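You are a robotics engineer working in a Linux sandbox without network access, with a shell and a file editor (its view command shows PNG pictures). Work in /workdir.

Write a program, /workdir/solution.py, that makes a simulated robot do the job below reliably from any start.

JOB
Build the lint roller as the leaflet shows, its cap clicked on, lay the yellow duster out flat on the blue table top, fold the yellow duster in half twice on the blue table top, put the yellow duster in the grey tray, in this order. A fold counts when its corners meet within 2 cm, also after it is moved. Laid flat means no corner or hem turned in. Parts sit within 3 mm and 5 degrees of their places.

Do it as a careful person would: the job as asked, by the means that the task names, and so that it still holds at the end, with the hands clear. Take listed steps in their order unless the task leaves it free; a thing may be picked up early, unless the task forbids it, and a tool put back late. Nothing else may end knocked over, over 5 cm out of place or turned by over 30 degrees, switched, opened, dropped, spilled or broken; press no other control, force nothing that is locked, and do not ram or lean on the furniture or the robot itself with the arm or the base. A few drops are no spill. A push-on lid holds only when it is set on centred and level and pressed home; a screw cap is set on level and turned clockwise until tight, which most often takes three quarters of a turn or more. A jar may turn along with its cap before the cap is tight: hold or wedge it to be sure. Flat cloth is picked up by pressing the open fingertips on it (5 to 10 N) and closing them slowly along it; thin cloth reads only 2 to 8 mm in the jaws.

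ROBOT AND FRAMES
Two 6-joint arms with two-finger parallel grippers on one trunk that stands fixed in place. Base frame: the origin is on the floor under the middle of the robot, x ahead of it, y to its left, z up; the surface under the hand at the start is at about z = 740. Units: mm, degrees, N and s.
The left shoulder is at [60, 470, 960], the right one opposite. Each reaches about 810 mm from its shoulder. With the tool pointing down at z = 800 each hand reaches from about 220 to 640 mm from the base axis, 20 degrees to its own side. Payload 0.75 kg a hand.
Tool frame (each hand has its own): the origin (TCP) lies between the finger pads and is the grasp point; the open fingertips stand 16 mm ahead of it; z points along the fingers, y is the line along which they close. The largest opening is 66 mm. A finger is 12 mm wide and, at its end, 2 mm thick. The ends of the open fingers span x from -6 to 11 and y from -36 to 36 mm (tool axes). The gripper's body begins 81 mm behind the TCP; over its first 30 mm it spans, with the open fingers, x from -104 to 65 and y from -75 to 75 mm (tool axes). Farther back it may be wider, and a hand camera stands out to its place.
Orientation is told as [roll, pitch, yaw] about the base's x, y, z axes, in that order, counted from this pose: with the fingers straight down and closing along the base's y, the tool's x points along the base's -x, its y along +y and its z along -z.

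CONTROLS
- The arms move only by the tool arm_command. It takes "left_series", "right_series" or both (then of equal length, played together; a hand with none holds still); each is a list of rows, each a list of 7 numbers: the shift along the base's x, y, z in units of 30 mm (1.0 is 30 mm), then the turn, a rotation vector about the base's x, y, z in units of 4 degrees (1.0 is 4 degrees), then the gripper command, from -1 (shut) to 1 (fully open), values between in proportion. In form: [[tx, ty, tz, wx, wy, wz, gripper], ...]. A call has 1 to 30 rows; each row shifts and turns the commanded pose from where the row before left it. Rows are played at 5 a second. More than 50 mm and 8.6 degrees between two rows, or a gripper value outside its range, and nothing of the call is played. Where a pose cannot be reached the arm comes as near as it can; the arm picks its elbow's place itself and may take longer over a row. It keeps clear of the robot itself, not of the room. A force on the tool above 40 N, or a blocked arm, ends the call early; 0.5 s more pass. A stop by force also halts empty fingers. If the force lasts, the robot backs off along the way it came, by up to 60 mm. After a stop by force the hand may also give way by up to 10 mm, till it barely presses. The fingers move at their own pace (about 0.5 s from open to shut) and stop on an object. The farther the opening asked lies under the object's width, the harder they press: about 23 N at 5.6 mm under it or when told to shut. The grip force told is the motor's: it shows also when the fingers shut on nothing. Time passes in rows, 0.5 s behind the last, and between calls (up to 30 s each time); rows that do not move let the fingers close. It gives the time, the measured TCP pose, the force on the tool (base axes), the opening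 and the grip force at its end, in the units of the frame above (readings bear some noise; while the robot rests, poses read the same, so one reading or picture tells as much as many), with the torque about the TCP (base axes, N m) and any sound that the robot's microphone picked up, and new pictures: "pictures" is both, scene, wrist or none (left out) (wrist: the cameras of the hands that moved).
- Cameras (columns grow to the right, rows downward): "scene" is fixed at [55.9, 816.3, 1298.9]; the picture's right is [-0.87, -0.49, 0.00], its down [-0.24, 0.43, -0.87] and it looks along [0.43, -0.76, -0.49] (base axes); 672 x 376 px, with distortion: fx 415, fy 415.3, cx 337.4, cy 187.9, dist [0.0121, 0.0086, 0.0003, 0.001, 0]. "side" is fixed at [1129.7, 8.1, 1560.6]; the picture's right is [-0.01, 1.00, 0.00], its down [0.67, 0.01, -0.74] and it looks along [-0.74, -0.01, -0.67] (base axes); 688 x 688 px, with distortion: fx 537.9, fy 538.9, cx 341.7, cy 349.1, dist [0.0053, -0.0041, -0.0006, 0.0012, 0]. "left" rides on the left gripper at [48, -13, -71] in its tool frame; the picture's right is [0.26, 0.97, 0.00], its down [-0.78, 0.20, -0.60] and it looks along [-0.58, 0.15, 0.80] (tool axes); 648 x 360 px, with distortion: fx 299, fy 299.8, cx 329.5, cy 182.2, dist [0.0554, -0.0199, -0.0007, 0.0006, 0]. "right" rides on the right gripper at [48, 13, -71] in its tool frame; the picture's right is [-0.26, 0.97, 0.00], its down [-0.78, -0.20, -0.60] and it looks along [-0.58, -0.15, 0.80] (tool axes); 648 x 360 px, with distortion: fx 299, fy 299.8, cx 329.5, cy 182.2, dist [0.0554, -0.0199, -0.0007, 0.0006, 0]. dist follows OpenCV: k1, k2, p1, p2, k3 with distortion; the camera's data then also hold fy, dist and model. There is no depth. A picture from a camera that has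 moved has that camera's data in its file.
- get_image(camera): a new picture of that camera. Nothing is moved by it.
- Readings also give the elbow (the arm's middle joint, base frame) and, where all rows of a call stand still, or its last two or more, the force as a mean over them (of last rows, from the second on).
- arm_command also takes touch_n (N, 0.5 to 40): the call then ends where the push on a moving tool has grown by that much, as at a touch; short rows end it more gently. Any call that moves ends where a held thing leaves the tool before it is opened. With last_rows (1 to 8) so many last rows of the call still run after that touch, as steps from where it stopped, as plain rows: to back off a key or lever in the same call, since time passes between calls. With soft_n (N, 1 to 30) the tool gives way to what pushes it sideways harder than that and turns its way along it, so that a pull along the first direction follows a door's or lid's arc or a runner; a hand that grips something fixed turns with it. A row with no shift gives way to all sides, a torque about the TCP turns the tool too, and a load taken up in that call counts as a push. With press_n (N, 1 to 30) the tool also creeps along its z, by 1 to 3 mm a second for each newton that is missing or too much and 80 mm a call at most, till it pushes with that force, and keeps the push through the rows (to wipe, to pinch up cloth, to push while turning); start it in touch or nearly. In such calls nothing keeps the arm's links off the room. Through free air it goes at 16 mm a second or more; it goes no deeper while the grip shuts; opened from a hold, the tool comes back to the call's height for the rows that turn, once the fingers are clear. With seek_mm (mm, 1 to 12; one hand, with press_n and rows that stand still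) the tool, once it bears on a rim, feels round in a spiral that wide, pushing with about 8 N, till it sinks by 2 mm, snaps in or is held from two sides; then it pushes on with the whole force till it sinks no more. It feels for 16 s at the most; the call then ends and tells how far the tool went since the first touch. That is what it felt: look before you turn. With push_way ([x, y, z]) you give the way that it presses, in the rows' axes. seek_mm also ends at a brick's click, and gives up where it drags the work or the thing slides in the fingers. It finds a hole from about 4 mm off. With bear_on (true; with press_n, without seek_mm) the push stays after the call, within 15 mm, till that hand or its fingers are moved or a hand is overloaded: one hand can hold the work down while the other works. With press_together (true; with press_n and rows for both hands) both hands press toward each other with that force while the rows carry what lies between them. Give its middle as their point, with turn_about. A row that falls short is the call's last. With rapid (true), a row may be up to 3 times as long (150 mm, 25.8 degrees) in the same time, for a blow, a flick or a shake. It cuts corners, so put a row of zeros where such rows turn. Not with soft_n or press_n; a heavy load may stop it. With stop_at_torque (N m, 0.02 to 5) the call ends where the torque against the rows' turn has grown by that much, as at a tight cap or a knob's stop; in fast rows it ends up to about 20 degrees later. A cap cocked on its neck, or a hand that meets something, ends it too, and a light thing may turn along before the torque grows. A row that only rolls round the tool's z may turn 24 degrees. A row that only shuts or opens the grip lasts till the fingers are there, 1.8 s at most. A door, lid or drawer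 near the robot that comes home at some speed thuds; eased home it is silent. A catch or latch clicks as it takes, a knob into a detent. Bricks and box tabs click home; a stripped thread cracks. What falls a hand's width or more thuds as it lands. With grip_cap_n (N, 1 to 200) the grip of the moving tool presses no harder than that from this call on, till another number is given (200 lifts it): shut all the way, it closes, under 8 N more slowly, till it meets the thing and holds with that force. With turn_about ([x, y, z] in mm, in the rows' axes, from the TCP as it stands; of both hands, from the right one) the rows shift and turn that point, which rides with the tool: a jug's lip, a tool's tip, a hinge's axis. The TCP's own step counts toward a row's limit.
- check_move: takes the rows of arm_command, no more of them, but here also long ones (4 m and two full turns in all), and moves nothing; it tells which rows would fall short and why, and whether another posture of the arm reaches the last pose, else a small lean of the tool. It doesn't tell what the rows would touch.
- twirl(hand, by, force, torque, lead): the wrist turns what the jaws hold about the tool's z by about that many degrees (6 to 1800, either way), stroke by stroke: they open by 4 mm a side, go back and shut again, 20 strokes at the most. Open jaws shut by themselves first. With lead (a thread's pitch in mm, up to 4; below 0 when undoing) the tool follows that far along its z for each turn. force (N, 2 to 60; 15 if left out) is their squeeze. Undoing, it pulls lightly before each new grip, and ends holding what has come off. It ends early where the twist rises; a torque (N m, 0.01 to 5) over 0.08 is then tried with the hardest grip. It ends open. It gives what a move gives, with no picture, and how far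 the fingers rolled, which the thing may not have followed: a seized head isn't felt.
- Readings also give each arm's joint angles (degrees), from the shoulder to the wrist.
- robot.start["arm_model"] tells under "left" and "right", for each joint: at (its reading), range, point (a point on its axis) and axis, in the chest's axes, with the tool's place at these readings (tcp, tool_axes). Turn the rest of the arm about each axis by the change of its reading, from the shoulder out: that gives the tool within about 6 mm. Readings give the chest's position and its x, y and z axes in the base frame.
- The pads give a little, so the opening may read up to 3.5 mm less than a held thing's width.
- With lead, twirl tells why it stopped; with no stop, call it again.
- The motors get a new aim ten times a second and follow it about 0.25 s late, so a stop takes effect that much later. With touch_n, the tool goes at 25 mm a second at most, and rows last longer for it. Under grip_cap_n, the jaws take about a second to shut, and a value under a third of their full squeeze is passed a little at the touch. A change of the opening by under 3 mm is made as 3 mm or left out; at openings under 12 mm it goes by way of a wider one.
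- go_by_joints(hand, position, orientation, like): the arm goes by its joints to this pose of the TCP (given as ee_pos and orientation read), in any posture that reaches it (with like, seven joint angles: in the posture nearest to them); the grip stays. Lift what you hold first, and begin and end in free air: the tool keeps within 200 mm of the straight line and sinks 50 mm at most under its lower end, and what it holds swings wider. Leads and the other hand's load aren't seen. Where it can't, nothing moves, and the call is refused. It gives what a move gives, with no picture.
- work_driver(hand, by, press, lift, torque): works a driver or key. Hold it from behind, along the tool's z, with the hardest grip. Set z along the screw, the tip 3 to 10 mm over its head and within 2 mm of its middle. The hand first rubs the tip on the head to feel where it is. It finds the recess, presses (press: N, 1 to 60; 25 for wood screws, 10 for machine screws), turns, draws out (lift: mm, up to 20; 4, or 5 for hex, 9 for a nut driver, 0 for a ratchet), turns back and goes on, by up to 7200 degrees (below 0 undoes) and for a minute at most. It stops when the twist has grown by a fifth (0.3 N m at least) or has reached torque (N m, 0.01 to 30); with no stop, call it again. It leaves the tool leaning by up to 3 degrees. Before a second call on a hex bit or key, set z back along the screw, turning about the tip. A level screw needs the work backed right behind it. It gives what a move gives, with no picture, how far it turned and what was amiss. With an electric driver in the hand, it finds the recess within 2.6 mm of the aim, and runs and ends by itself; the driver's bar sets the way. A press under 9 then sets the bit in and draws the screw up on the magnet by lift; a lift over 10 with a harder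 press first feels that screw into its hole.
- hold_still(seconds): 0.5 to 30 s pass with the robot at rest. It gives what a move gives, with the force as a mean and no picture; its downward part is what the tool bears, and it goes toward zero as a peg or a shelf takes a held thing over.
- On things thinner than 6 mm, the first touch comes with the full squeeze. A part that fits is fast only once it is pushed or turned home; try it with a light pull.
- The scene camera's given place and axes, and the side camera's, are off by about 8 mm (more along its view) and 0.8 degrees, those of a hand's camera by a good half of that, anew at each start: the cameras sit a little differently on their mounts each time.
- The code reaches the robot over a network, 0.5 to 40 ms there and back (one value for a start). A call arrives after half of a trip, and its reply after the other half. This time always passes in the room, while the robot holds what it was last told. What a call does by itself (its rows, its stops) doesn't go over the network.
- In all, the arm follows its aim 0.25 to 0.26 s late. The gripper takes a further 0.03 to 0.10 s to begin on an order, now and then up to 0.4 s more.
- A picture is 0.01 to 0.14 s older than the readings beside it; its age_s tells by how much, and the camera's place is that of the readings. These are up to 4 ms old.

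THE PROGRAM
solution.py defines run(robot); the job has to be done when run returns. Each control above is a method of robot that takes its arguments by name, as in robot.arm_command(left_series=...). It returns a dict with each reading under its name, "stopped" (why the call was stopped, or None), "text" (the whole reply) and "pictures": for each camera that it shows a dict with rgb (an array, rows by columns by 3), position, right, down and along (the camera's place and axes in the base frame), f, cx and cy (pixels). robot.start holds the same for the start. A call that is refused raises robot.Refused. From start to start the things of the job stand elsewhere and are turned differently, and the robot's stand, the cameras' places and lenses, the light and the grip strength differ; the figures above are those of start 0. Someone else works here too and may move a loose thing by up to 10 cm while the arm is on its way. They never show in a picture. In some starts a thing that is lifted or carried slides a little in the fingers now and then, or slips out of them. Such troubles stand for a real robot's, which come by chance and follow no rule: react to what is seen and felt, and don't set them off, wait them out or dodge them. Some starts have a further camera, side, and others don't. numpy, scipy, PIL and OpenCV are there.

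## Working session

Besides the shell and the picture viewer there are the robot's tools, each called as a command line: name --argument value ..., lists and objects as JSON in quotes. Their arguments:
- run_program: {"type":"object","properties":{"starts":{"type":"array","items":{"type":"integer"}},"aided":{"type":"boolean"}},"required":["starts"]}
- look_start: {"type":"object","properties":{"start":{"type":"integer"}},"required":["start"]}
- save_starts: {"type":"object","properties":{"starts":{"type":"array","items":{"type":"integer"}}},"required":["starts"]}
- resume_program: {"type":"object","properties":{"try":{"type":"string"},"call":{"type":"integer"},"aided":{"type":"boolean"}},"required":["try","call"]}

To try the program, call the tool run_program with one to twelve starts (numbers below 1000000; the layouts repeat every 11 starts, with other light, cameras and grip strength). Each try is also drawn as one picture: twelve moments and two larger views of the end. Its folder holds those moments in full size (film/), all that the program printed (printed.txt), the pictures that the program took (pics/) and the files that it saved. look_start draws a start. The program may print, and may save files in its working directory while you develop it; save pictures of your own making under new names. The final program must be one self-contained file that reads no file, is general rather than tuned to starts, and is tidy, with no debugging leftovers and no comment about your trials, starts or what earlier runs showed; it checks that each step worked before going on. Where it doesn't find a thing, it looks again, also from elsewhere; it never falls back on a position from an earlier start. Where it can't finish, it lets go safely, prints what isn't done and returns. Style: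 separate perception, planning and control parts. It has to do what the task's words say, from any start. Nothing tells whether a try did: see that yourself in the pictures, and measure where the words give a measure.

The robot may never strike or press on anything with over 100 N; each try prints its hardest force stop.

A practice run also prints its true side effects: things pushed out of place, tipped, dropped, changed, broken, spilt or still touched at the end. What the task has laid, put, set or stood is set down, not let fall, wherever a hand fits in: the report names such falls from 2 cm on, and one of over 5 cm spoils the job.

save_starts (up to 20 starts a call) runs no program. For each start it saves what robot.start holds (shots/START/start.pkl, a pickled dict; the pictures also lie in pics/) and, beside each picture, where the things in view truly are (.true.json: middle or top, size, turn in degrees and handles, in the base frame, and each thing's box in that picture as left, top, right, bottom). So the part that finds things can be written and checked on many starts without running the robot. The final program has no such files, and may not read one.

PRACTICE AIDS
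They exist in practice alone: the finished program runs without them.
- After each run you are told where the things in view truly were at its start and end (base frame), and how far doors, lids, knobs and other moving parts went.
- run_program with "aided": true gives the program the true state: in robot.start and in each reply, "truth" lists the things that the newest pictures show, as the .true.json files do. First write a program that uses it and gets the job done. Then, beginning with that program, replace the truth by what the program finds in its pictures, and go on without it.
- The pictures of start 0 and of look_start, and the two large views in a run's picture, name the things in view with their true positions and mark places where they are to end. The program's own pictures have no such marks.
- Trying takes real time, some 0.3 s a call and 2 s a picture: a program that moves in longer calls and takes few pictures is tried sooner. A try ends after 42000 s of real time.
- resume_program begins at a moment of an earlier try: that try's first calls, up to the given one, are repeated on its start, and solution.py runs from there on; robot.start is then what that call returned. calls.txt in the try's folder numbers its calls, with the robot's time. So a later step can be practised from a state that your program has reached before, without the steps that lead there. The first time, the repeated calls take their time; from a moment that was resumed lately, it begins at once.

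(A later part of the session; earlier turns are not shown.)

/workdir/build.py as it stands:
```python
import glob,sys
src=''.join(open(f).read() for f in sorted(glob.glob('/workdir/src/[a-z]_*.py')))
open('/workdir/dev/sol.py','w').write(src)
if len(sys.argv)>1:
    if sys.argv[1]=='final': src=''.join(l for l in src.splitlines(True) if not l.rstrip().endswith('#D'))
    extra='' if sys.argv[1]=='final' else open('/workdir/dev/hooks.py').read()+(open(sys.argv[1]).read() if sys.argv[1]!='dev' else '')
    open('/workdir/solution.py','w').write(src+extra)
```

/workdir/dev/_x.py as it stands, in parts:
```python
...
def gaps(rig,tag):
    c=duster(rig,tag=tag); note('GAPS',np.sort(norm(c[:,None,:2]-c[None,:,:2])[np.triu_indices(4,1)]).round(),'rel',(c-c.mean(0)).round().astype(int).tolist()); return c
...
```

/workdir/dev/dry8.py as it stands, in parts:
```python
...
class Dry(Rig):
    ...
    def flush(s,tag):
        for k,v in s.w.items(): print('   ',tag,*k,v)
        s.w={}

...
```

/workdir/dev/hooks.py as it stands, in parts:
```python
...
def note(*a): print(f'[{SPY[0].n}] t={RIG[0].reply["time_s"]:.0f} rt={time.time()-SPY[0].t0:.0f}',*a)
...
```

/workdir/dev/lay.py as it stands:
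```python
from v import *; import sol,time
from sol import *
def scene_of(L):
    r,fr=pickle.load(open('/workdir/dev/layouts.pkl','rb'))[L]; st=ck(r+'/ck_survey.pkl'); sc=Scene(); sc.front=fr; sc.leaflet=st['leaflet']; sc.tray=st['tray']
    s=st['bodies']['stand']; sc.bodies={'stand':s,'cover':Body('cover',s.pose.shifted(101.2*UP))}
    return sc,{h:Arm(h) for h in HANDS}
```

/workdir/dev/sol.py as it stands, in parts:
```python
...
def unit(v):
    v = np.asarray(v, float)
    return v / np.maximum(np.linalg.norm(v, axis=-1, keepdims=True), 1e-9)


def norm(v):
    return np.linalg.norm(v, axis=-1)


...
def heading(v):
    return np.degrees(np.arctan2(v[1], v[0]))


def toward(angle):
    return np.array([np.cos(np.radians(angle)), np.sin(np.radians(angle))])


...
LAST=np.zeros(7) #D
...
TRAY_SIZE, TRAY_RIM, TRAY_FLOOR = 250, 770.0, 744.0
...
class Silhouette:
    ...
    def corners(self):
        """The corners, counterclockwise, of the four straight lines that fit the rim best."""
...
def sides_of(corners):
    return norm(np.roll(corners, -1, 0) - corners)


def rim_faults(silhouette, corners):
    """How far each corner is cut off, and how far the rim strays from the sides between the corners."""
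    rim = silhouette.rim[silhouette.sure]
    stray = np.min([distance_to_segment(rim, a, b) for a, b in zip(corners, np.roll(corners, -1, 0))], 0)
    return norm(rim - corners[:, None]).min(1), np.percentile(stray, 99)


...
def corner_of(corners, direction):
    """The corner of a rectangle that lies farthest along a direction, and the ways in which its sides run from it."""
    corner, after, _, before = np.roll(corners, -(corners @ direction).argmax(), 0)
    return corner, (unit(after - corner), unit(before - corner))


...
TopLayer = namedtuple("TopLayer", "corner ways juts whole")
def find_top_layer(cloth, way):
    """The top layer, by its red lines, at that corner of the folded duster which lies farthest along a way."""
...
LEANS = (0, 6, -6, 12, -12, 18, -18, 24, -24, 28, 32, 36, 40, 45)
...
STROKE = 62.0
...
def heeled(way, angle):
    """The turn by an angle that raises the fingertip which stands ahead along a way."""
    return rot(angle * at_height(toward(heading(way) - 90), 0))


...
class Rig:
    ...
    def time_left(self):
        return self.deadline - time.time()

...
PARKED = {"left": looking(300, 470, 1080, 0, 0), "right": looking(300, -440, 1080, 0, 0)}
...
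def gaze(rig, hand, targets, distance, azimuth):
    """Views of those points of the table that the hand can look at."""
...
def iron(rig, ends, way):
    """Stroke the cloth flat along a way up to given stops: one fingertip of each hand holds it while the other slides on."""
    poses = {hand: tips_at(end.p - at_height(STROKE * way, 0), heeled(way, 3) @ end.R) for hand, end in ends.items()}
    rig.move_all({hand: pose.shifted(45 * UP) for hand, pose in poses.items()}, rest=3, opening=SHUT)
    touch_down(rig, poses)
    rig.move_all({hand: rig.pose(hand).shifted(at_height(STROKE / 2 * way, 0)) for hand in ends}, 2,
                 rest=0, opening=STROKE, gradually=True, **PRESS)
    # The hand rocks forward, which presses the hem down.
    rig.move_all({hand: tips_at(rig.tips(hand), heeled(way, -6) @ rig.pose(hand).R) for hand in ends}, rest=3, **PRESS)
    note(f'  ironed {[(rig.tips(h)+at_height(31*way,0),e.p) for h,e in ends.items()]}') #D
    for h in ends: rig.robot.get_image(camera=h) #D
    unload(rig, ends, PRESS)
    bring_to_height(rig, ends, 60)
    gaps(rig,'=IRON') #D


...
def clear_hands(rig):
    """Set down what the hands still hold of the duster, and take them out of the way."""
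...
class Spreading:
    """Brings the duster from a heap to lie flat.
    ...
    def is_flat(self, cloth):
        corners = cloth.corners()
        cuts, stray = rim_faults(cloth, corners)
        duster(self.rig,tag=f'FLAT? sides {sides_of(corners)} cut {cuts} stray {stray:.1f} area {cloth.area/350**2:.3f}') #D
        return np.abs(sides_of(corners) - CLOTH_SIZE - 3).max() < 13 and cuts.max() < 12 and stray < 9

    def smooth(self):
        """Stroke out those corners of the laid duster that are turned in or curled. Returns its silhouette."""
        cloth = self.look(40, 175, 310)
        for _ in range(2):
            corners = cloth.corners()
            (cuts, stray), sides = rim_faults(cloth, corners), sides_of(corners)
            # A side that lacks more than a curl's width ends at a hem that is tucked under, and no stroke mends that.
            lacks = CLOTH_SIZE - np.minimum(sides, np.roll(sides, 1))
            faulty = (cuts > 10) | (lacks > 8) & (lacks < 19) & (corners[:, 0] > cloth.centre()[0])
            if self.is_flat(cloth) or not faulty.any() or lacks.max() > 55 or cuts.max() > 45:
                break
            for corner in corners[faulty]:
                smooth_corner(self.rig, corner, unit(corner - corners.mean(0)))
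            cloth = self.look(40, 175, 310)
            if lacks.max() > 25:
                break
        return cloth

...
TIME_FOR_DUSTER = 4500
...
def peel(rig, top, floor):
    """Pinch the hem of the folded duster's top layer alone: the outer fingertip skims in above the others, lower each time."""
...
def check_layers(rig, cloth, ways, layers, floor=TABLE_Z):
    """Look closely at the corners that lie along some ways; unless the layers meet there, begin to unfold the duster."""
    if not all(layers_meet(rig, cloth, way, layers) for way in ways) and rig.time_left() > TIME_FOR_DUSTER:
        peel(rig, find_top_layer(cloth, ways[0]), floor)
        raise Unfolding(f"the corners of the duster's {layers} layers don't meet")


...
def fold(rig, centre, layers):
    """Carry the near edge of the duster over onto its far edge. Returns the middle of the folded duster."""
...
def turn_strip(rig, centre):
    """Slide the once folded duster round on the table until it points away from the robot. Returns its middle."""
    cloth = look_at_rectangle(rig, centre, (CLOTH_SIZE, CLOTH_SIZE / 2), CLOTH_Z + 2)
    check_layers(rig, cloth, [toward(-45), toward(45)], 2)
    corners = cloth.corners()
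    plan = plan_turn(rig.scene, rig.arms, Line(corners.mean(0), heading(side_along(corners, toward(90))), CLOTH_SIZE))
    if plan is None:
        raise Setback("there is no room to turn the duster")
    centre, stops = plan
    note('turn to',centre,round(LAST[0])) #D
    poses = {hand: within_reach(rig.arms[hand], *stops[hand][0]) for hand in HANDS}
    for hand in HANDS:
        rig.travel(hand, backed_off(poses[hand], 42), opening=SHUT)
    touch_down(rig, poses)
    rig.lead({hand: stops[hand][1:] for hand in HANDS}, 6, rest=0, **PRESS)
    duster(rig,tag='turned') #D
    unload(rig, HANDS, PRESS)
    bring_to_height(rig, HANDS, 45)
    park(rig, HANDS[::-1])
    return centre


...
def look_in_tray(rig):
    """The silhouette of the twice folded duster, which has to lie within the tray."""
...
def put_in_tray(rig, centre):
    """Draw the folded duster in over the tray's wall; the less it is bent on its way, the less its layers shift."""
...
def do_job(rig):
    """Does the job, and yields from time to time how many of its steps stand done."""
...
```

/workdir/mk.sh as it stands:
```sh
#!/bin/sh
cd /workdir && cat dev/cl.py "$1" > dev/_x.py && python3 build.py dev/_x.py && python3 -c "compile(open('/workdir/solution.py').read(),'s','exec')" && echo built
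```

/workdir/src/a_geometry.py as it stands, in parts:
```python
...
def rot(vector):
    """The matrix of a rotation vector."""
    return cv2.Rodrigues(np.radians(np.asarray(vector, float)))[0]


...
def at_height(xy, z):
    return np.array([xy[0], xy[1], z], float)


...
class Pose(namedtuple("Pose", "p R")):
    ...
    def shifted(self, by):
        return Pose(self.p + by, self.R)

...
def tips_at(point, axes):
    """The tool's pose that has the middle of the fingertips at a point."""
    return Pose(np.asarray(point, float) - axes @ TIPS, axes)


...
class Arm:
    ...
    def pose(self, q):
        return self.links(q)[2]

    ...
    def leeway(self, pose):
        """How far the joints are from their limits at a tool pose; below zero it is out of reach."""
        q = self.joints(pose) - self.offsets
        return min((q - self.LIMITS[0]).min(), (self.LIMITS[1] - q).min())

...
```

```bash
cd /workdir/dev; cat > x_all.py <<'E'
TIME_LIMIT=7500; TIME_FOR_DUSTER=-1e9
def main(rig,spy):
    global survey,build_roller
    errors=0
    while rig.time_left()>0 and errors<4:
        try:
            for done in do_job(rig):
                note('DONE',done); survey=build_roller=lambda rig:None
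            gaps(rig,'=FINAL')
            if rig.time_left()<500: break
            ahead,left=rig.scene.tray.R[:2,:2].T
            peel(rig,find_top_layer(look_in_tray(rig),unit(left-ahead)),TRAY_FLOOR)
        except Failure: traceback.print_exc(limit=-2,file=sys.stdout); break
        except Exception: traceback.print_exc(file=sys.stdout); errors+=1; clear_hands(rig)
    clear_hands(rig)
E
sed -n 1,27p dry8.py > dry9.py; cat >> dry9.py <<'E'
        for k,v in s.w.items(): print('   ',tag,*k,v)
        s.w={}
from types import SimpleNamespace as NS
Dry.robot=NS(get_image=lambda **k:None); Dry.time_left=lambda s:1e5
sol.see_corner=lambda rig,hand,guess,ways,**o:guess
sol.find_line=lambda *a:None; sol.find_corner=lambda *a:None; sol.unevenness=lambda *a:0.0
sol.see_far_edge=lambda rig,ends:ends
sol.locate_tray=lambda rig:None
Dry.look=lambda s,h,**k:NS(mask=lambda b:None)
def rect(c,a,b,ang=0):
    p=np.array([c+s*a/2*toward(ang)+t*b/2*toward(ang+90) for s,t in((-1,-1),(1,-1),(1,1),(-1,1))])
    rim=np.vstack([np.linspace(u,v,100) for u,v in zip(p,np.roll(p,-1,0))])
    return NS(corners=lambda:p,rim=rim,sure=np.ones(len(rim),bool),centre=lambda:p.mean(0),z=742,area=a*b)
def ftl(cloth,way):
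    p,w=corner_of(cloth.corners(),way); return TopLayer(p,np.array(w),np.array([11.,3]),1)
sol.find_top_layer=ftl
R=[None]
def lo(rig,hand,targets,az,z=0):
    gaze(rig,hand,targets,400,az)
    return R[0].pop(0) if len(R[0])>1 else R[0][0]
sol.look_over=lo
def one(L,dy=0):
    d=Dry(L); sp=Spreading(d); sc=d.scene
    print('L',L,flush=True)
    def step(tag,f):
        try: r=f()
        except Setback as e: print('   ',tag,'SETBACK',e,[x.name for x in traceback.extract_tb(sys.exc_info()[2])][2:]); r=None; d.p=dict(PARKED)
        d.flush(tag); return r
    c=np.array([sp.ground.near+178,sp.middle+dy]); bad=rect(c,352,352); keep=norm(bad.rim-bad.corners()[1])>25; bad.rim=bad.rim[keep]; bad.sure=bad.sure[keep]
    R[0]=[bad,rect(c,352,352)]; r=step('smooth',sp.smooth); print('   ',sp.is_flat(r))
    R[0]=[rect(c,350,350)]
    c=step('fold1',lambda:fold(d,c,1)); c=np.array([385,sp.middle+dy-5]); R[0]=[rect(c,175,350)]
    c=step('turn',lambda:turn_strip(d,c)); print('    turned',c,sol.LAST[0])
    if c is None: return
    ang=ANG[0]; R[0]=[rect(c,350,175,ang)]
    c2=step('fold2',lambda:fold(d,c,2)); print('    packet',c2,ang)
    c2=np.array([395,c[1]]) if c2 is None else c2
    ready=sc.tray.p[:2]+275*sc.tray.R[:2,1]; R[0]=[rect(c2,175,175,ang),rect(ready,175,175),rect(sc.tray.p[:2],175,175)]
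    step('tray',lambda:put_in_tray(d,c2))
ANG=[0]; cf=sol.can_fold_strip
def cfs(scene,arms,centre,way): 
    r=cf(scene,arms,centre,way)
    if r: ANG[0]=round(heading(way))
    return r
sol.can_fold_strip=cfs
Dry.width=lambda s,h:max(s.openings[h],5)
for L in map(int,sys.argv[1:]): one(L)
E
(python3 dry9.py 0 6 > /tmp/a.txt 2>&1 &  python3 dry9.py 7 1 > /tmp/b.txt 2>&1; wait); cat /tmp/a.txt /tmp/b.txt; cd ..; python3 build.py final; python3 dev/names.py -u; ./mk.sh dev/x_all.py; python3 dev/names.py
```

```text
L 0
    True
    height {'right': np.float64(13.798168193791582), 'left': np.float64(8.25626817417377)}
    turn step/<lambda>/turn_strip/travel left arms (-70, (325, 47, 785), 0)
    turn step/<lambda>/turn_strip/travel right arms (-42, (364, 58, 969), 22)
    turned [400 -65] -1.3062879025888208
    height {'right': np.float64(19.429931189225613), 'left': np.float64(24.991116237926878)}
    packet [350.5 -72.6] 0
L 6
    True
    height {'right': np.float64(13.824927217647542), 'left': np.float64(8.243175788508495)}
    turn step/<lambda>/turn_strip/travel left arms (-70, (325, 43, 785), 0)
    turn step/<lambda>/turn_strip/travel right arms (-44, (355, 65, 974), 23)
    turned [400 -65] -1.3062879025888208
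    height {'right': np.float64(19.429931189225613), 'left': np.float64(24.991116237926878)}
    packet [350.5 -72.6] 0
L 7
    True
    height {'right': np.float64(14.788307028329996), 'left': np.float64(7.99686878483538)}
    fold1 step/<lambda>/fold/sweep_off left lee (-2, (463, 0, 751), 7)
    fold1 <lambda>/fold/iron/touch_down left lee (1, (414, -5, 755), 3)
    fold1 iron/touch_down left lee (1, (414, -5, 751), 3)
    fold1 step/<lambda>/fold/iron left lee (-12, (443, -5, 750), 3)
    fold1 <lambda>/fold/iron/unload left lee (-12, (446, -6, 757), 3)
    fold1 <lambda>/fold/iron/bring_to_height left lee (-11, (446, -6, 776), 4)
    turn step/<lambda>/turn_strip/travel left arms (-43, (304, -32, 966), 3)
    turn step/<lambda>/turn_strip/travel right arms (-26, (396, -23, 902), 3)
    turned [390 -65] -0.6436202354636151
    height {'right': np.float64(19.098186952260132), 'left': np.float64(25.332613106828116)}
    fold2 <lambda>/fold/take_edge/draw_ahead left room (6, (424, -9, 748), 10)
    fold2 fold/take_edge/draw_ahead/park/travel left room (6, (424, 0, 827), 10)
    packet [313.4 -65.1] -6
L 1
    True
    height {'right': np.float64(13.526148324545233), 'left': np.float64(8.4409574643758)}
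    turn step/<lambda>/turn_strip/travel left arms (-55, (325, 95, 785), 0)
    turn step/<lambda>/turn_strip/travel right arms (-35, (324, 112, 870), 33)
    turned [410 -65] -1.607687059376417
    height {'right': np.float64(19.429931189225613), 'left': np.float64(24.99111623792688)}
    packet [350.5 -72.6] 0
unused local side finger_blocks
unused local place outline
unused local side find_line
unused local rim find_top_layer
unused local width blocks
unused local azimuth plan_pinch
unused local picked plan_lead
unused local axes scooping
unused local along grip_line
unused local way landing_line
unused local across can_fold_strip
unused local miss can_fold_strip
unused local lines pinwheel
unused local side pinwheel
unused local first play
unused local more touch_down
unused local places unload
unused local starts sweep_off
unused local ahead sweep_off
unused local stop_for both
unused local nearer lay_flat
unused local stray smooth
unused local way see_far_edge
unused local across see_far_edge
unused local seen see_far_edge
unused local stops fold
unused local stops turn_strip
unused local turn turn_packet
unused ['run']
unused methods []
built
```

```bash
cd /workdir; sed -n 196,420p src/e_planning.py
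```

```text
    if room < 0:
        return room
    return 18 + min(room, 16) + 0.3 * min(leeway, 15) - 0.1 * abs(arm.joints(poses[0])[5])


def plan_placing(scene, arm, held):
    """The rating of the best azimuth at which to lower a held part onto the stand, and that azimuth."""
    seat, options = SEATS[held.name], []
    built = ("stand", *PARTS[:PARTS.index(held.name)])
    for azimuth in range(-70, 31, 10):
        first, last = (carrying(held, on_stand(scene, height), azimuth) for height in (seat.clear + HOVER, seat.home))
        rating = rate(scene, arm, [last, backed_off(last), between(first, last, 0.5), first], built)
        options.append((rating - 0.1 * abs(azimuth + 15) * (rating > 0), azimuth))
    return max(options)


def plan_watching(scene, arm, azimuth):
    """A pose from which the other hand's camera sees across a hand that works at the stand toward the azimuth."""
    options, points = [], hand_points(arm, OPEN)
    for across, distance, lean in product(azimuth + np.arange(60, 121, 10), range(170, 330, 30), (45, 35)):
        place = scene.bodies["stand"].pose.p[:2] - distance * toward(across)
        pose = Pose(at_height(place, 980 + 0.02 * distance * (45 - lean)), tool_axes(across, lean))
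        lack = min(arm.leeway(pose) - 4, 0) + min(scene.room(arm, pose, points) - 30, 0)
        options.append((10 * lack - abs(across - azimuth - 90) - 0.3 * distance, pose))
    return max(options, key=lambda option: option[0])[1]


def plan_grasp(scene, arm, body):
    """The rating of the best pose in which to take a standing part to the stand, and that pose."""
    options, leans = [], HOLDS[body.name].leans
    for lean in leans:
        placing, _ = plan_placing(scene, arm, Body(body.name, holding(body, 0, lean).inverse() @ body.pose))
        for azimuth in np.arange(-136, 137, 8) + arm.outward(body.pose.p):
            grasp = holding(body, azimuth, lean)
            poses = [grasp, backed_off(grasp, BACK_OFF / 2), backed_off(grasp), grasp.shifted(70 * UP),
                     grasp.shifted(140 * UP)]
            rating = rate(scene, arm, poses, [body.name]) + 5 * min(placing, 0)
            options.append((rating - 0.3 * abs(lean - leans[0]) * (rating > 0), grasp))
    return max(options, key=lambda option: option[0])


# ======================================================================================
# Planning: looking at, pinching and leading the duster
# ======================================================================================

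# The fingers hide most of a hand camera's picture; its clear band lies this far ahead of the tool's z.
BAND = 17
PINCH_OPENING = 44.0
LEANS = (0, 6, -6, 12, -12, 18, -18, 24, -24, 28, 32, 36, 40, 45)
SIDES = {"left": 1, "right": -1}


def plan_gaze(scene, arm, target, distance, azimuth):
    """A pose whose camera has a point of the table in its clear band, from as straight above as it can."""
    options, points = [], hand_points(arm, OPEN)
    for slant, turn in product(range(0, 61, 5), (0, -25, 25, -50, 50)):
        axes = tool_axes(azimuth + turn, slant - BAND)
        camera = at_height(target, TABLE_Z) - distance * tool_axes(azimuth + turn, slant)[:, 2]
        options.append((slant + 0.6 * abs(turn), Pose(camera - axes @ arm.mount.p, axes)))
    for _, pose in sorted(options, key=lambda option: option[0]):
        if arm.at_ease(pose) and arm.leeway(pose) > 3 and scene.room(arm, pose, points) > 25:
            return pose
    return None


def suits(scene, arm, pose, room=6):
    """Whether the hand can come down to a pose on the table with its fingers open for a pinch."""
    skip = ["tray"] if scene.in_tray([pose.to_world(TIPS)], 50) else []
    poses = pose, pose.shifted(40 * UP)
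    return (all(arm.at_ease(pose) and arm.leeway(pose) > 3 for pose in poses)
            and all(scene.room(arm, pose, hand_points(arm, PINCH_OPENING), skip) > room for pose in poses))


def plan_stance(scene, arm, place, azimuth, leans=LEANS):
    """The tool's pose with the first of the leans at which both fingertips can stand at a place, or None."""
    poses = (tips_at(at_height(place, TABLE_Z), tool_axes(azimuth, lean)) for lean in leans)
    return next((pose for pose in poses if suits(scene, arm, pose)), None)


def lean_of(pose):
    return np.degrees(np.arccos(np.clip(-pose.R[2, 2], -1, 1)))


def plan_pinch(scene, arm, silhouette, tip, azimuths):
    """The tool's pose that pinches the cloth as near to a tip of it as there is room for, or None.

    Both fingertips are to stand on the cloth; where it is narrow, they may stand astride of it.
    """
    offsets = np.moveaxis(np.mgrid[-70:71:2.0, -70:71:2.0], 0, -1).reshape(-1, 2)
    costs = []
    for azimuth in azimuths:
        feet = np.array([x * toward(azimuth) + y * (PINCH_OPENING / 2 + 1) * toward(azimuth + 90)
                         for y in (0, -1, 1) for x in (-4, 4)])
        depths = silhouette.inside(tip + offsets[:, None] + feet)
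        margin, astride = depths.min(1), np.where(depths[:, :2].min(1) > 5, 50, np.inf)
        costs.append(norm(offsets) + np.where(margin < 2, astride, 4 * np.maximum(6 - margin, 0)))
    turns = np.abs(np.subtract.outer(azimuths, azimuths))
    costs = np.array(costs) + 0.03 * np.abs(azimuths - np.mean(azimuths))[:, None]
    best_cost, best = np.inf, None
    for _ in range(150):
        turn, spot = np.unravel_index(costs.argmin(), costs.shape)
        if costs[turn, spot] >= best_cost:
            break
        pose = plan_stance(scene, arm, tip + offsets[spot], azimuths[turn])
        if pose is not None and costs[turn, spot] + 0.25 * lean_of(pose) < best_cost:
            best_cost, best = costs[turn, spot] + 0.25 * lean_of(pose), pose
        costs[np.ix_(turns[turn] < 15, norm(offsets - offsets[spot]) < 5)] = np.inf
    return best


def within_reach(arm, point, axes):
    """The tool's pose with its tips at a point, tipped outward from the axes no more than the reach asks."""
    side = at_height(toward(arm.outward(point) - 90), 0)
    low, high = 0.0, 85 - lean_of(Pose(point, axes))
    if arm.at_ease(tips_at(point, axes)):
        return tips_at(point, axes)
    for _ in range(9):
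        tilt = (low + high) / 2
        low, high = (low, tilt) if arm.at_ease(tips_at(point, rot(tilt * side) @ axes)) else (tilt, high)
    return tips_at(point, rot(high * side) @ axes)


def given_room(scene, arm, stop, way):
    """A stop of the shut fingers, moved along a way by as little as keeps the hand clear of the things on the table."""
    scene, points = copy(scene), hand_points(arm, 4)
    scene.arms = {}
    return max((stop.shifted(by * way) for by in range(0, 61, 10)),
               key=lambda moved: min(scene.room(arm, within_reach(arm, *moved), points), 18) - 0.05 * norm(moved.p - stop.p))


def plan_lead(arms, starts, stops, pace):
    """Paths on which the hands' tips go in step from stop to stop; a stop is a pose of the tips."""
    fine = {hand: [starts[hand]] for hand in stops}
    lasts = {hand: Pose(starts[hand].to_world(TIPS), starts[hand].R) for hand in stops}
    for goals in zip(*stops.values()):
        goals = dict(zip(stops, goals))
        count = max(len(straight(lasts[hand], goals[hand], 4, 1)) for hand in stops)
        for hand, share in product(stops, np.arange(1, count + 1) / count):
            fine[hand].append(within_reach(arms[hand], *between(lasts[hand], goals[hand], share)))
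        lasts = goals
    steps = np.array([[a.step_to(b) for a, b in zip(path, path[1:])] for path in fine.values()])
    rows = np.r_[0, np.cumsum(np.maximum(norm(steps[..., :3]) / pace, norm(steps[..., 3:]) / 5.5).max(0))]
    picked = np.interp(np.linspace(0, rows[-1], int(rows[-1]) + 2)[1:], rows, np.arange(len(rows)))
    return {hand: [between(path[int(k)], path[int(np.ceil(k))], k % 1) for k in picked] for hand, path in fine.items()}


# The free square of the table: the x of its near side and the y of its middle.
Ground = namedtuple("Ground", "near middle")
# From this x on, an upright hand that lays a hem down stays clear of the robot's base.
EASY_NEAR = 240


def plan_ground(scene):
    """The square beside the tray that leaves the most room to the tray, the other things and the table's edge."""
    first = scene.tray.p[1] + (TRAY_SIZE + CLOTH_SIZE) / 2
    square = box_points((0, CLOTH_SIZE), (-CLOTH_SIZE / 2, CLOTH_SIZE / 2), (CLOTH_Z, CLOTH_Z))

    def crowding(ground):
        others = scene.distance(square + [*ground, 0], ["tray"]).min()
        return ((40 - ground.middle + first) ** 2 + 2 * max(35 - others, 0) ** 2 + max(EASY_NEAR - ground.near, 0) ** 2
                + 4 * max(scene.front + 25 - ground.near, 0) ** 2)

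    return min((Ground(near, first + gap) for near in range(206, 281, 2) for gap in range(14, 39, 2)), key=crowding)


class Line(namedtuple("Line", "centre angle span")):
    """A level line between the hands: its middle, its heading from the right hand to the left, and its length."""

    def end(self, hand):
        return self.centre + SIDES[hand] * self.span / 2 * toward(self.angle)

    def shifted(self, by):
        return self._replace(centre=self.centre + by)

    def inward(self, hand):
        return self.angle + 90 * (1 + SIDES[hand])

    def azimuth(self, hand):
        """On a long line the hands face each other; on a short one they stand back to back."""
        return self.inward(hand) + 180 * (self.span < CLOTH_SIZE / 2)

    def lean(self, hand):
        """The lean at which a hand keeps clear of the other."""
        return 0 if self.span > CLOTH_SIZE / 2 else {"left": -10, "right": -8}[hand]

    def stops(self, way, steps):
        """For both hands, a stop for each step: a shift along the way and a height over the table."""
        return {hand: [Pose(at_height(self.end(hand) + shift * way, TABLE_Z + height),
                            tool_axes(self.azimuth(hand), self.lean(hand))) for shift, height in steps] for hand in HANDS}


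def leans_apart(span):
    """The leans that keep two hands apart that face each other over a span."""
    return [lean for lean in LEANS if toward(lean) @ [115, -112] < span / 2 - 32] or LEANS[-1:]


def line_through(ends):
    left, right = (ends[hand][:2] for hand in HANDS)
    return Line((left + right) / 2, heading(left - right), norm(left - right))


# The thickness of the cloth under a pressing fingertip.
LAYER = 0.95
# The duster is carried by a flap along an edge: its width for one layer, for two and for four.
FLAPS = {1: 28.0, 2: 35.0, 4: 44.0}
EDGE_OPENINGS = {1: 44.0, 2: 48.0, 4: 58.0}
# How far from the corners the hands take an edge of the open duster and the end of the strip, whose fold is on the right.
MARGINS = {1: {"left": 13, "right": 18}, 2: {"left": 30, "right": 24}}
# The least x of an edge that a hand can take; a nearer one is first drawn ahead from so far within the duster.
NEAREST_EDGE = 278.0
DRAW_DEPTH = 120.0
# Before they carry the near edge over, the hands draw it back to this x. The higher they hold it, the nearer the far edge comes.
DRAW_BACK = 185.0
FAR_EDGES = {110: 480, 150: 448, 190: 410}
# The outer layer falls behind in the second fold, so the first leaves it this much ahead at the end that is carried.
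STAGGER = 6.5
# A flap is swept down at this height over the table.
SWEEP_HEIGHT = 11.0
# A fingertip smooths the cloth in a stroke of this length.
STROKE = 62.0
# How far the tray's walls stand from its middle on the inside.
TRAY_WALLS = 119.0


def ease_of(scene, arms, stops, apart=True):
```

```bash
cd /workdir; python3 - <<'E'
import sys; sys.path.insert(0,'/workdir/dev'); from ed import *
sub('e_planning','''def given_room(''','''def eased(arm, point, axes):
    """The tool's axes, leant about the line between its fingertips by as little as lets them reach a point."""
    options = (axes @ rot([0, lean, 0]) for lean in LEANS)
    return next((leant for leant in options if arm.leeway(tips_at(point, leant)) > 0), axes)


def given_room(''')
sub('i_duster','''    poses = {hand: tips_at(end.p - at_height(STROKE * way, 0), heeled(way, 3) @ end.R) for hand, end in ends.items()}
''','''    half = at_height(STROKE / 2 * way, 0)
    poses = {hand: tips_at(end.p - 2 * half, eased(rig.arms[hand], end.p - half, heeled(way, 3) @ end.R))
             for hand, end in ends.items()}
''')
sub('i_duster','rig.pose(hand).shifted(at_height(STROKE / 2 * way, 0)) for hand in ends}, 2,\n                 rest=0,','rig.pose(hand).shifted(half) for hand in ends}, 2, rest=0,')
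sub('i_duster','(cuts, stray), sides = rim_faults(cloth, corners), sides_of(corners)','cuts, sides = rim_faults(cloth, corners)[0], sides_of(corners)')
sub('j_folding','find_top_layer(cloth, ways[0])','find_top_layer(cloth, ways[-1])')
sub('j_folding','[toward(-45), toward(45)], 2','[toward(45), toward(-45)], 2')
E
grep -n "def heeled" -A5 src/*.py; grep -n "def leeway" -A12 src/a_geometry.py;  grep -n "def at_ease" -A8 src/a_geometry.py; python3 build.py; cd dev; (python3 dry9.py 0 6 9 > /tmp/a.txt 2>&1 &  python3 dry9.py 7 1 8 > /tmp/b.txt 2>&1; wait); cat /tmp/a.txt /tmp/b.txt | grep -v height
```

```text
src/e_planning.py:438:def heeled(way, angle):
src/e_planning.py-439-    """The turn by an angle that raises the fingertip which stands ahead along a way."""
src/e_planning.py-440-    return rot(angle * at_height(toward(heading(way) - 90), 0))
src/e_planning.py-441-
src/e_planning.py-442-
src/e_planning.py-443-def step_tilt(layers, inward, opening):
178:    def leeway(self, pose):
179-        """How far the joints are from their limits at a tool pose; below zero it is out of reach."""
180-        q = self.joints(pose) - self.offsets
181-        return min((q - self.LIMITS[0]).min(), (self.LIMITS[1] - q).min())
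182-
183-    def at_ease(self, pose):
184-        """Whether a tool pose is far enough within reach for the arm's sag to do no harm."""
185-        return norm(pose.p - self.HAND * pose.R[:, 2] - self.shoulder) < 582 and self.joints(pose)[4] < 115
186-
187-    def capsules(self, pose):
188-        """The arm at a tool pose as segments with radii."""
189-        elbow, wrist, _ = self.links(self.joints(pose))
190-        hand = [((0, 0, -200), (0, 0, -100), 45), ((0, -65, -90), (0, 65, -90), 32),
183:    def at_ease(self, pose):
184-        """Whether a tool pose is far enough within reach for the arm's sag to do no harm."""
185-        return norm(pose.p - self.HAND * pose.R[:, 2] - self.shoulder) < 582 and self.joints(pose)[4] < 115
186-
187-    def capsules(self, pose):
188-        """The arm at a tool pose as segments with radii."""
189-        elbow, wrist, _ = self.links(self.joints(pose))
190-        hand = [((0, 0, -200), (0, 0, -100), 45), ((0, -65, -90), (0, 65, -90), 32),
191-                ((-95, 0, -117), (-20, 0, -117), 32), ((20, 0, -86), (52, 0, -86), 22), ((0, 0, -80), (4, 0, 0), 25)]
L 0
    True
    turned [400 -65] -1.3062879025888208
    packet [350.5 -72.6] 0
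L 6
    True
    turned [400 -65] -1.3062879025888208
    packet [350.5 -72.6] 0
L 9
    True
    turned [410 -65] -1.1727946715507471
    packet [351.4 -67. ] -6
L 7
    True
    fold1 step/<lambda>/fold/sweep_off left lee (-2, (463, 0, 751), 7)
    fold1 step/<lambda>/fold/iron left lee (1, (445, -5, 751), 12)
    fold1 <lambda>/fold/iron/unload left lee (1, (446, -6, 757), 12)
    turned [390 -65] -0.6436202354636151
    fold2 <lambda>/fold/take_edge/draw_ahead left room (6, (424, -9, 748), 10)
    fold2 fold/take_edge/draw_ahead/park/travel left room (6, (424, 0, 827), 10)
    packet [313.4 -65.1] -6
L 1
    True
    turned [410 -65] -1.607687059376417
    packet [350.5 -72.6] 0
L 8
    True
    turned [400 -65] -1.3062879025888208
    packet [350.5 -72.6] 0
```

```bash
cd /workdir; sed -i 's/TIME_LIMIT=7500/TIME_LIMIT=7200/' dev/x_all.py; ./mk.sh dev/x_all.py; python3 dev/names.py
```

```text
built
```

run_program --starts '[136,137,138,139,140,141,142,143,144,145,146,147]' --aided true

```text
start 136: the program ran to its end; ended at 2335 s after 1584 calls; force stops 0; side effects: none; picture: runs/137_start136/film.png
truly, at the start (base frame, mm): roller drum middle [251.0, 101.0, 784.0], turned -35.0 degrees; bearing ring middle [523.0, 111.0, 746.0], turned -113.0 degrees; fresh lint roll middle [421.0, 366.0, 790.0], turned -69.0 degrees; roller cover middle [262.0, 370.0, 802.0], turned 33.0 degrees; roller end cap middle [434.0, 210.0, 749.0], turned 3.0 degrees; yellow duster middle [494.0, -39.0, 763.0], its own corners [[543.0, 60.0, 745.0], [477.0, -35.0, 741.0], [392.0, -90.0, 742.0], [566.0, -65.0, 742.0]], 18% lying open; blue table top top [560.0, 5.0, 740.0], turned -90.0 degrees; tray top [390.0, -340.0, 744.0], turned -90.0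 degrees; lint roller handle middle [490.0, 275.0, 849.0], turned -90.0 degrees; leaflet middle [713.0, 274.0, 873.0], turned -107.0 degrees
truly, at the end (base frame, mm): roller cover middle [492.0, 274.0, 903.0], turned 137.0 degrees; yellow duster middle [334.0, -30.0, 747.0], its own corners [[286.0, -217.0, 743.0], [337.0, -114.0, 741.0], [250.0, 190.0, 750.0], [525.0, 8.0, 766.0]], 60% lying open; blue table top top [560.0, 5.0, 740.0], turned -90.0 degrees; tray top [390.0, -340.0, 744.0], turned -90.0 degrees; grey tray middle [390.0, -340.0, 755.0], turned -90.0 degrees; lint roller handle middle [490.0, 275.0, 849.0], turned -90.0 degrees

start 137: the program ran to its end; ended at 2396 s after 1623 calls; force stops 0; side effects: none; picture: runs/137_start137/film.png
truly, at the start (base frame, mm): roller drum middle [413.0, 390.0, 784.0], turned 163.0 degrees; bearing ring middle [302.0, 156.0, 746.0], turned 130.0 degrees; fresh lint roll middle [336.0, 308.0, 790.0], turned -88.0 degrees; roller cover middle [456.0, 469.0, 802.0], turned -41.0 degrees; roller end cap middle [225.0, 356.0, 749.0], turned 158.0 degrees; yellow duster middle [383.0, -14.0, 761.0], its own corners [[452.0, 73.0, 748.0], [373.0, -22.0, 741.0], [281.0, -45.0, 742.0], [448.0, -35.0, 749.0]], 18% lying open; blue table top top [510.0, 5.0, 740.0], turned -90.0 degrees; tray top [340.0, -340.0, 744.0], turned -90.0 degrees; lint roller handle middle [440.0, 275.0, 849.0], turned -90.0 degrees; leaflet middle [637.0, 366.0, 873.0], turned -99.0 degrees
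truly, at the end (base frame, mm): roller cover middle [441.0, 273.0, 903.0], turned 15.0 degrees; yellow duster middle [408.0, -83.0, 747.0], its own corners [[483.0, 10.0, 762.0], [470.0, -18.0, 759.0], [474.0, 9.0, 741.0], [476.0, 16.0, 741.0]], 25% lying open; blue table top top [510.0, 5.0, 740.0], turned -90.0 degrees; tray top [340.0, -340.0, 744.0], turned -90.0 degrees; grey tray middle [340.0, -340.0, 755.0], turned -90.0 degrees; lint roller handle middle [440.0, 275.0, 849.0], turned -92.0 degrees; leaflet middle [637.0, 366.0, 873.0], turned -99.0 degrees

start 138: the program ran to its end; ended at 2306 s after 1553 calls; force stops 0; side effects: none; picture: runs/137_start138/film.png
truly, at the start (base frame, mm): roller drum middle [305.0, 225.0, 784.0], turned -10.0 degrees; bearing ring middle [315.0, 154.0, 746.0], turned 12.0 degrees; fresh lint roll middle [294.0, 307.0, 790.0], turned 143.0 degrees; roller cover middle [383.0, 344.0, 802.0], turned 117.0 degrees; roller end cap middle [458.0, 109.0, 749.0], turned -11.0 degrees; yellow duster middle [422.0, -101.0, 760.0], its own corners [[473.0, -1.0, 754.0], [415.0, -100.0, 741.0], [336.0, -178.0, 741.0], [451.0, -89.0, 790.0]], 18% lying open; blue table top top [510.0, -45.0, 740.0], turned -90.0 degrees; tray top [340.0, -390.0, 744.0], turned -90.0 degrees; lint roller handle middle [440.0, 225.0, 849.0], turned -90.0 degrees; grey tray middle [340.0, -390.0, 755.0], turned -90.0 degrees
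truly, at the end (base frame, mm): roller cover middle [439.0, 222.0, 903.0], turned -169.0 degrees; yellow duster middle [477.0, -28.0, 748.0], its own corners [[447.0, 153.0, 744.0], [439.0, 69.0, 748.0], [484.0, -202.0, 743.0], [357.0, -168.0, 745.0]], 42% lying open; blue table top top [510.0, -45.0, 740.0], turned -90.0 degrees; tray top [340.0, -390.0, 744.0], turned -90.0 degrees; grey tray middle [340.0, -390.0, 755.0], turned -90.0 degrees; lint roller handle middle [440.0, 225.0, 849.0], turned -92.0 degrees

start 139: the program ran to its end; ended at 2375 s after 1619 calls; force stops 0; side effects: none; picture: runs/137_start139/film.png
truly, at the start (base frame, mm): roller drum middle [393.0, 209.0, 784.0], turned 146.0 degrees; bearing ring middle [357.0, 27.0, 746.0], turned -159.0 degrees; fresh lint roll middle [316.0, 329.0, 790.0], turned -138.0 degrees; roller cover middle [490.0, 236.0, 802.0], turned -123.0 degrees; roller end cap middle [293.0, 104.0, 749.0], turned -70.0 degrees; yellow duster middle [516.0, -216.0, 761.0], its own corners [[553.0, -104.0, 762.0], [509.0, -210.0, 741.0], [432.0, -316.0, 741.0], [584.0, -200.0, 750.0]], 18% lying open; blue table top top [560.0, -145.0, 740.0], turned -90.0 degrees; tray top [390.0, -490.0, 744.0], turned -90.0 degrees; lint roller handle middle [490.0, 125.0, 849.0], turned -90.0 degrees
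truly, at the end (base frame, mm): roller cover middle [489.0, 126.0, 903.0], turned -91.0 degrees; yellow duster middle [399.0, -151.0, 742.0], its own corners [[574.0, -327.0, 741.0], [229.0, -320.0, 753.0], [224.0, 24.0, 742.0], [547.0, 7.0, 753.0]], 97% lying open; blue table top top [560.0, -145.0, 740.0], turned -90.0 degrees; tray top [390.0, -490.0, 744.0], turned -90.0 degrees; grey tray middle [390.0, -490.0, 755.0], turned -90.0 degrees; model drawer unit middle [330.0, 730.0, 769.0], turned -90.0 degrees; model waste basket middle [430.0, 730.0, 755.0], turned -90.0 degrees

start 140: the program ran to its end; ended at 2306 s after 1570 calls; force stops 0; side effects: none; picture: runs/137_start140/film.png
truly, at the start (base frame, mm): roller drum middle [483.0, 105.0, 784.0], turned 107.0 degrees; bearing ring middle [421.0, 382.0, 746.0], turned 118.0 degrees; fresh lint roll middle [259.0, 358.0, 790.0], turned 22.0 degrees; roller cover middle [397.0, 261.0, 802.0], turned -131.0 degrees; roller end cap middle [394.0, 124.0, 749.0], turned -100.0 degrees; yellow duster middle [448.0, -138.0, 758.0], its own corners [[474.0, -24.0, 763.0], [438.0, -124.0, 741.0], [386.0, -263.0, 741.0], [515.0, -126.0, 773.0]], 18% lying open; blue table top top [560.0, -95.0, 740.0], turned -90.0 degrees; tray top [390.0, -440.0, 744.0], turned -90.0 degrees; lint roller handle middle [490.0, 175.0, 849.0], turned -90.0 degrees
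truly, at the end (base frame, mm): roller cover middle [489.0, 172.0, 903.0], turned -74.0 degrees; yellow duster middle [327.0, -83.0, 744.0], its own corners [[399.0, 11.0, 745.0], [391.0, 15.0, 745.0], [389.0, 16.0, 750.0], [396.0, 10.0, 751.0]], 26% lying open; blue table top top [560.0, -95.0, 740.0], turned -90.0 degrees; tray top [390.0, -440.0, 744.0], turned -90.0 degrees; grey tray middle [390.0, -440.0, 755.0], turned -90.0 degrees; lint roller handle middle [490.0, 175.0, 849.0], turned -88.0 degrees

start 141: the program ran to its end; ended at 2464 s after 1709 calls; force stops 0; side effects: none; picture: runs/137_start141/film.png
truly, at the start (base frame, mm): roller drum middle [344.0, 177.0, 784.0], turned -156.0 degrees; bearing ring middle [303.0, 370.0, 746.0], turned -155.0 degrees; fresh lint roll middle [278.0, -59.0, 790.0], turned -131.0 degrees; roller cover middle [270.0, 251.0, 802.0], turned 89.0 degrees; roller end cap middle [423.0, 366.0, 749.0], turned 129.0 degrees; yellow duster middle [507.0, -85.0, 758.0], its own corners [[542.0, 35.0, 759.0], [503.0, -64.0, 741.0], [428.0, -197.0, 741.0], [565.0, -73.0, 797.0]], 20% lying open; blue table top top [560.0, -95.0, 740.0], turned -90.0 degrees; tray top [390.0, -440.0, 744.0], turned -90.0 degrees; lint roller handle middle [490.0, 175.0, 849.0], turned -90.0 degrees
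truly, at the end (base frame, mm): roller cover middle [490.0, 174.0, 903.0], turned 176.0 degrees; yellow duster middle [421.0, -122.0, 743.0], its own corners [[494.0, 44.0, 741.0], [519.0, -291.0, 759.0], [509.0, -288.0, 741.0], [473.0, 64.0, 741.0]], 51% lying open; blue table top top [560.0, -95.0, 740.0], turned -90.0 degrees; tray top [390.0, -440.0, 744.0], turned -90.0 degrees; grey tray middle [390.0, -440.0, 755.0], turned -90.0 degrees; lint roller handle middle [490.0, 175.0, 849.0], turned -93.0 degrees

start 142: the program ran to its end; ended at 2344 s after 1658 calls; force stops 0; side effects: none; picture: runs/137_start142/film.png
truly, at the start (base frame, mm): roller drum middle [400.0, 141.0, 784.0], turned -29.0 degrees; bearing ring middle [391.0, 42.0, 746.0], turned 112.0 degrees; fresh lint roll middle [481.0, 116.0, 790.0], turned 69.0 degrees; roller cover middle [302.0, 302.0, 802.0], turned -10.0 degrees; roller end cap middle [328.0, 136.0, 749.0], turned -124.0 degrees; yellow duster middle [462.0, -98.0, 761.0], its own corners [[515.0, 9.0, 756.0], [451.0, -92.0, 741.0], [358.0, -149.0, 741.0], [531.0, -105.0, 769.0]], 19% lying open; blue table top top [560.0, -45.0, 740.0], turned -90.0 degrees; tray top [390.0, -390.0, 744.0], turned -90.0 degrees; lint roller handle middle [490.0, 225.0, 849.0], turned -90.0 degrees; leaflet middle [692.0, 302.0, 873.0], turned -102.0 degrees
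truly, at the end (base frame, mm): roller cover middle [490.0, 224.0, 903.0], turned 88.0 degrees; yellow duster middle [308.0, -181.0, 759.0], its own corners [[396.0, -235.0, 741.0], [326.0, -216.0, 741.0], [374.0, -46.0, 744.0], [327.0, -44.0, 766.0]], 25% lying open; blue table top top [560.0, -45.0, 740.0], turned -90.0 degrees; tray top [390.0, -390.0, 744.0], turned -90.0 degrees; grey tray middle [390.0, -390.0, 755.0], turned -90.0 degrees; lint roller handle middle [490.0, 225.0, 849.0], turned -92.0 degrees

start 143: the program ran to its end; ended at 2230 s after 1556 calls; force stops 0; side effects: none; picture: runs/137_start143/film.png
truly, at the start (base frame, mm): roller drum middle [359.0, 143.0, 784.0], turned 127.0 degrees; bearing ring middle [235.0, 122.0, 746.0], turned 3.0 degrees; fresh lint roll middle [333.0, 284.0, 790.0], turned -126.0 degrees; roller cover middle [460.0, 396.0, 802.0], turned -13.0 degrees; roller end cap middle [259.0, 361.0, 749.0], turned 2.0 degrees; yellow duster middle [444.0, -84.0, 762.0], its own corners [[485.0, 10.0, 771.0], [437.0, -81.0, 741.0], [375.0, -159.0, 743.0], [514.0, -83.0, 759.0]], 18% lying open; blue table top top [560.0, -45.0, 740.0], turned -90.0 degrees; tray top [390.0, -390.0, 744.0], turned -90.0 degrees; lint roller handle middle [490.0, 225.0, 849.0], turned -90.0 degrees
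truly, at the end (base frame, mm): roller cover middle [491.0, 224.0, 903.0], turned 53.0 degrees; yellow duster middle [476.0, -65.0, 748.0], its own corners [[440.0, -213.0, 745.0], [490.0, 93.0, 763.0], [351.0, 92.0, 741.0], [417.0, -238.0, 750.0]], 47% lying open; blue table top top [560.0, -45.0, 740.0], turned -90.0 degrees; tray top [390.0, -390.0, 744.0], turned -90.0 degrees; grey tray middle [390.0, -390.0, 755.0], turned -90.0 degrees; lint roller handle middle [490.0, 225.0, 849.0], turned -90.0 degrees

start 144: the program ran to its end; ended at 2519 s after 1769 calls; force stops 0; side effects: none; picture: runs/137_start144/film.png
truly, at the start (base frame, mm): roller drum middle [360.0, 122.0, 784.0], turned -81.0 degrees; bearing ring middle [511.0, 365.0, 746.0], turned 53.0 degrees; fresh lint roll middle [301.0, 260.0, 790.0], turned 88.0 degrees; roller cover middle [377.0, 196.0, 802.0], turned 178.0 degrees; roller end cap middle [418.0, 327.0, 749.0], turned 86.0 degrees; yellow duster middle [536.0, -24.0, 763.0], its own corners [[595.0, 72.0, 746.0], [526.0, -4.0, 741.0], [431.0, -61.0, 741.0], [600.0, -45.0, 761.0]], 18% lying open; blue table top top [610.0, 5.0, 740.0], turned -90.0 degrees; tray top [440.0, -340.0, 744.0], turned -90.0 degrees; lint roller handle middle [540.0, 275.0, 849.0], turned -90.0 degrees; grey tray middle [440.0, -340.0, 755.0], turned -90.0 degrees
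truly, at the end (base frame, mm): roller cover middle [541.0, 274.0, 903.0], turned -90.0 degrees; yellow duster middle [425.0, -93.0, 746.0], its own corners [[510.0, -1.0, 741.0], [369.0, -141.0, 763.0], [505.0, 3.0, 751.0], [512.0, 5.0, 741.0]], 26% lying open; blue table top top [610.0, 5.0, 740.0], turned -90.0 degrees; tray top [440.0, -340.0, 744.0], turned -90.0 degrees; grey tray middle [440.0, -340.0, 755.0], turned -90.0 degrees; lint roller handle middle [540.0, 275.0, 849.0], turned -92.0 degrees

start 145: the program ran to its end; ended at 2206 s after 1592 calls; force stops 0; side effects: none; picture: runs/137_start145/film.png
truly, at the start (base frame, mm): roller drum middle [417.0, 47.0, 784.0], turned 107.0 degrees; bearing ring middle [592.0, 145.0, 746.0], turned -58.0 degrees; fresh lint roll middle [532.0, 341.0, 790.0], turned 6.0 degrees; roller cover middle [389.0, 171.0, 802.0], turned 59.0 degrees; roller end cap middle [491.0, 131.0, 749.0], turned -148.0 degrees; yellow duster middle [489.0, -119.0, 763.0], its own corners [[559.0, -13.0, 761.0], [481.0, -103.0, 741.0], [383.0, -135.0, 741.0], [559.0, -143.0, 760.0]], 20% lying open; blue table top top [610.0, -45.0, 740.0], turned -90.0 degrees; tray top [440.0, -390.0, 744.0], turned -90.0 degrees; lint roller handle middle [540.0, 225.0, 849.0], turned -90.0 degrees; grey tray middle [440.0, -390.0, 755.0], turned -90.0 degrees
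truly, at the end (base frame, mm): roller cover middle [540.0, 225.0, 903.0], turned 119.0 degrees; yellow duster middle [511.0, -42.0, 754.0], its own corners [[513.0, 50.0, 741.0], [521.0, 92.0, 747.0], [506.0, -46.0, 744.0], [498.0, -182.0, 747.0]], 26% lying open; blue table top top [610.0, -45.0, 740.0], turned -90.0 degrees; tray top [440.0, -390.0, 744.0], turned -90.0 degrees; grey tray middle [440.0, -390.0, 755.0], turned -90.0 degrees; lint roller handle middle [540.0, 225.0, 849.0], turned -93.0 degrees

start 146: the program ran to its end; ended at 2192 s after 1469 calls; force stops 0; side effects: none; picture: runs/137_start146/film.png
truly, at the start (base frame, mm): roller drum middle [322.0, 169.0, 784.0], turned -48.0 degrees; bearing ring middle [306.0, 338.0, 746.0], turned -147.0 degrees; fresh lint roll middle [402.0, 222.0, 790.0], turned 15.0 degrees; roller cover middle [610.0, 371.0, 802.0], turned -35.0 degrees; roller end cap middle [212.0, 192.0, 749.0], turned 137.0 degrees; yellow duster middle [517.0, -117.0, 762.0], its own corners [[605.0, -31.0, 768.0], [506.0, -91.0, 741.0], [398.0, -151.0, 741.0], [585.0, -128.0, 768.0]], 20% lying open; blue table top top [560.0, -45.0, 740.0], turned -90.0 degrees; tray top [390.0, -390.0, 744.0], turned -90.0 degrees; lint roller handle middle [490.0, 225.0, 849.0], turned -90.0 degrees; grey tray middle [390.0, -390.0, 755.0], turned -90.0 degrees
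truly, at the end (base frame, mm): roller cover middle [489.0, 224.0, 903.0], turned -5.0 degrees; yellow duster middle [324.0, -219.0, 761.0], its own corners [[272.0, -209.0, 751.0], [281.0, -73.0, 741.0], [344.0, -93.0, 742.0], [376.0, -322.0, 748.0]], 26% lying open; blue table top top [560.0, -45.0, 740.0], turned -90.0 degrees; tray top [390.0, -390.0, 744.0], turned -90.0 degrees; grey tray middle [390.0, -390.0, 755.0], turned -90.0 degrees; lint roller handle middle [490.0, 225.0, 849.0], turned -91.0 degrees

start 147: the program ran to its end; ended at 2289 s after 1614 calls; force stops 0; side effects: none; picture: runs/137_start147/film.png
truly, at the start (base frame, mm): roller drum middle [251.0, 101.0, 784.0], turned -35.0 degrees; bearing ring middle [523.0, 111.0, 746.0], turned -113.0 degrees; fresh lint roll middle [421.0, 366.0, 790.0], turned -69.0 degrees; roller cover middle [262.0, 370.0, 802.0], turned 33.0 degrees; roller end cap middle [434.0, 210.0, 749.0], turned 3.0 degrees; yellow duster middle [494.0, -39.0, 763.0], its own corners [[543.0, 60.0, 745.0], [477.0, -35.0, 741.0], [392.0, -90.0, 742.0], [566.0, -65.0, 742.0]], 18% lying open; blue table top top [560.0, 5.0, 740.0], turned -90.0 degrees; tray top [390.0, -340.0, 744.0], turned -90.0 degrees; lint roller handle middle [490.0, 275.0, 849.0], turned -90.0 degrees; grey tray middle [390.0, -340.0, 755.0], turned -90.0 degrees; leaflet middle [713.0, 274.0, 873.0], turned -107.0 degrees
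truly, at the end (base frame, mm): roller cover middle [490.0, 274.0, 903.0], turned 137.0 degrees; yellow duster middle [432.0, 7.0, 749.0], its own corners [[512.0, 106.0, 741.0], [352.0, 30.0, 748.0], [319.0, -134.0, 741.0], [476.0, -119.0, 748.0]], 38% lying open; blue table top top [560.0, 5.0, 740.0], turned -90.0 degrees; tray top [390.0, -340.0, 744.0], turned -90.0 degrees; grey tray middle [390.0, -340.0, 755.0], turned -90.0 degrees; lint roller handle middle [490.0, 275.0, 849.0], turned -94.0 degrees
```

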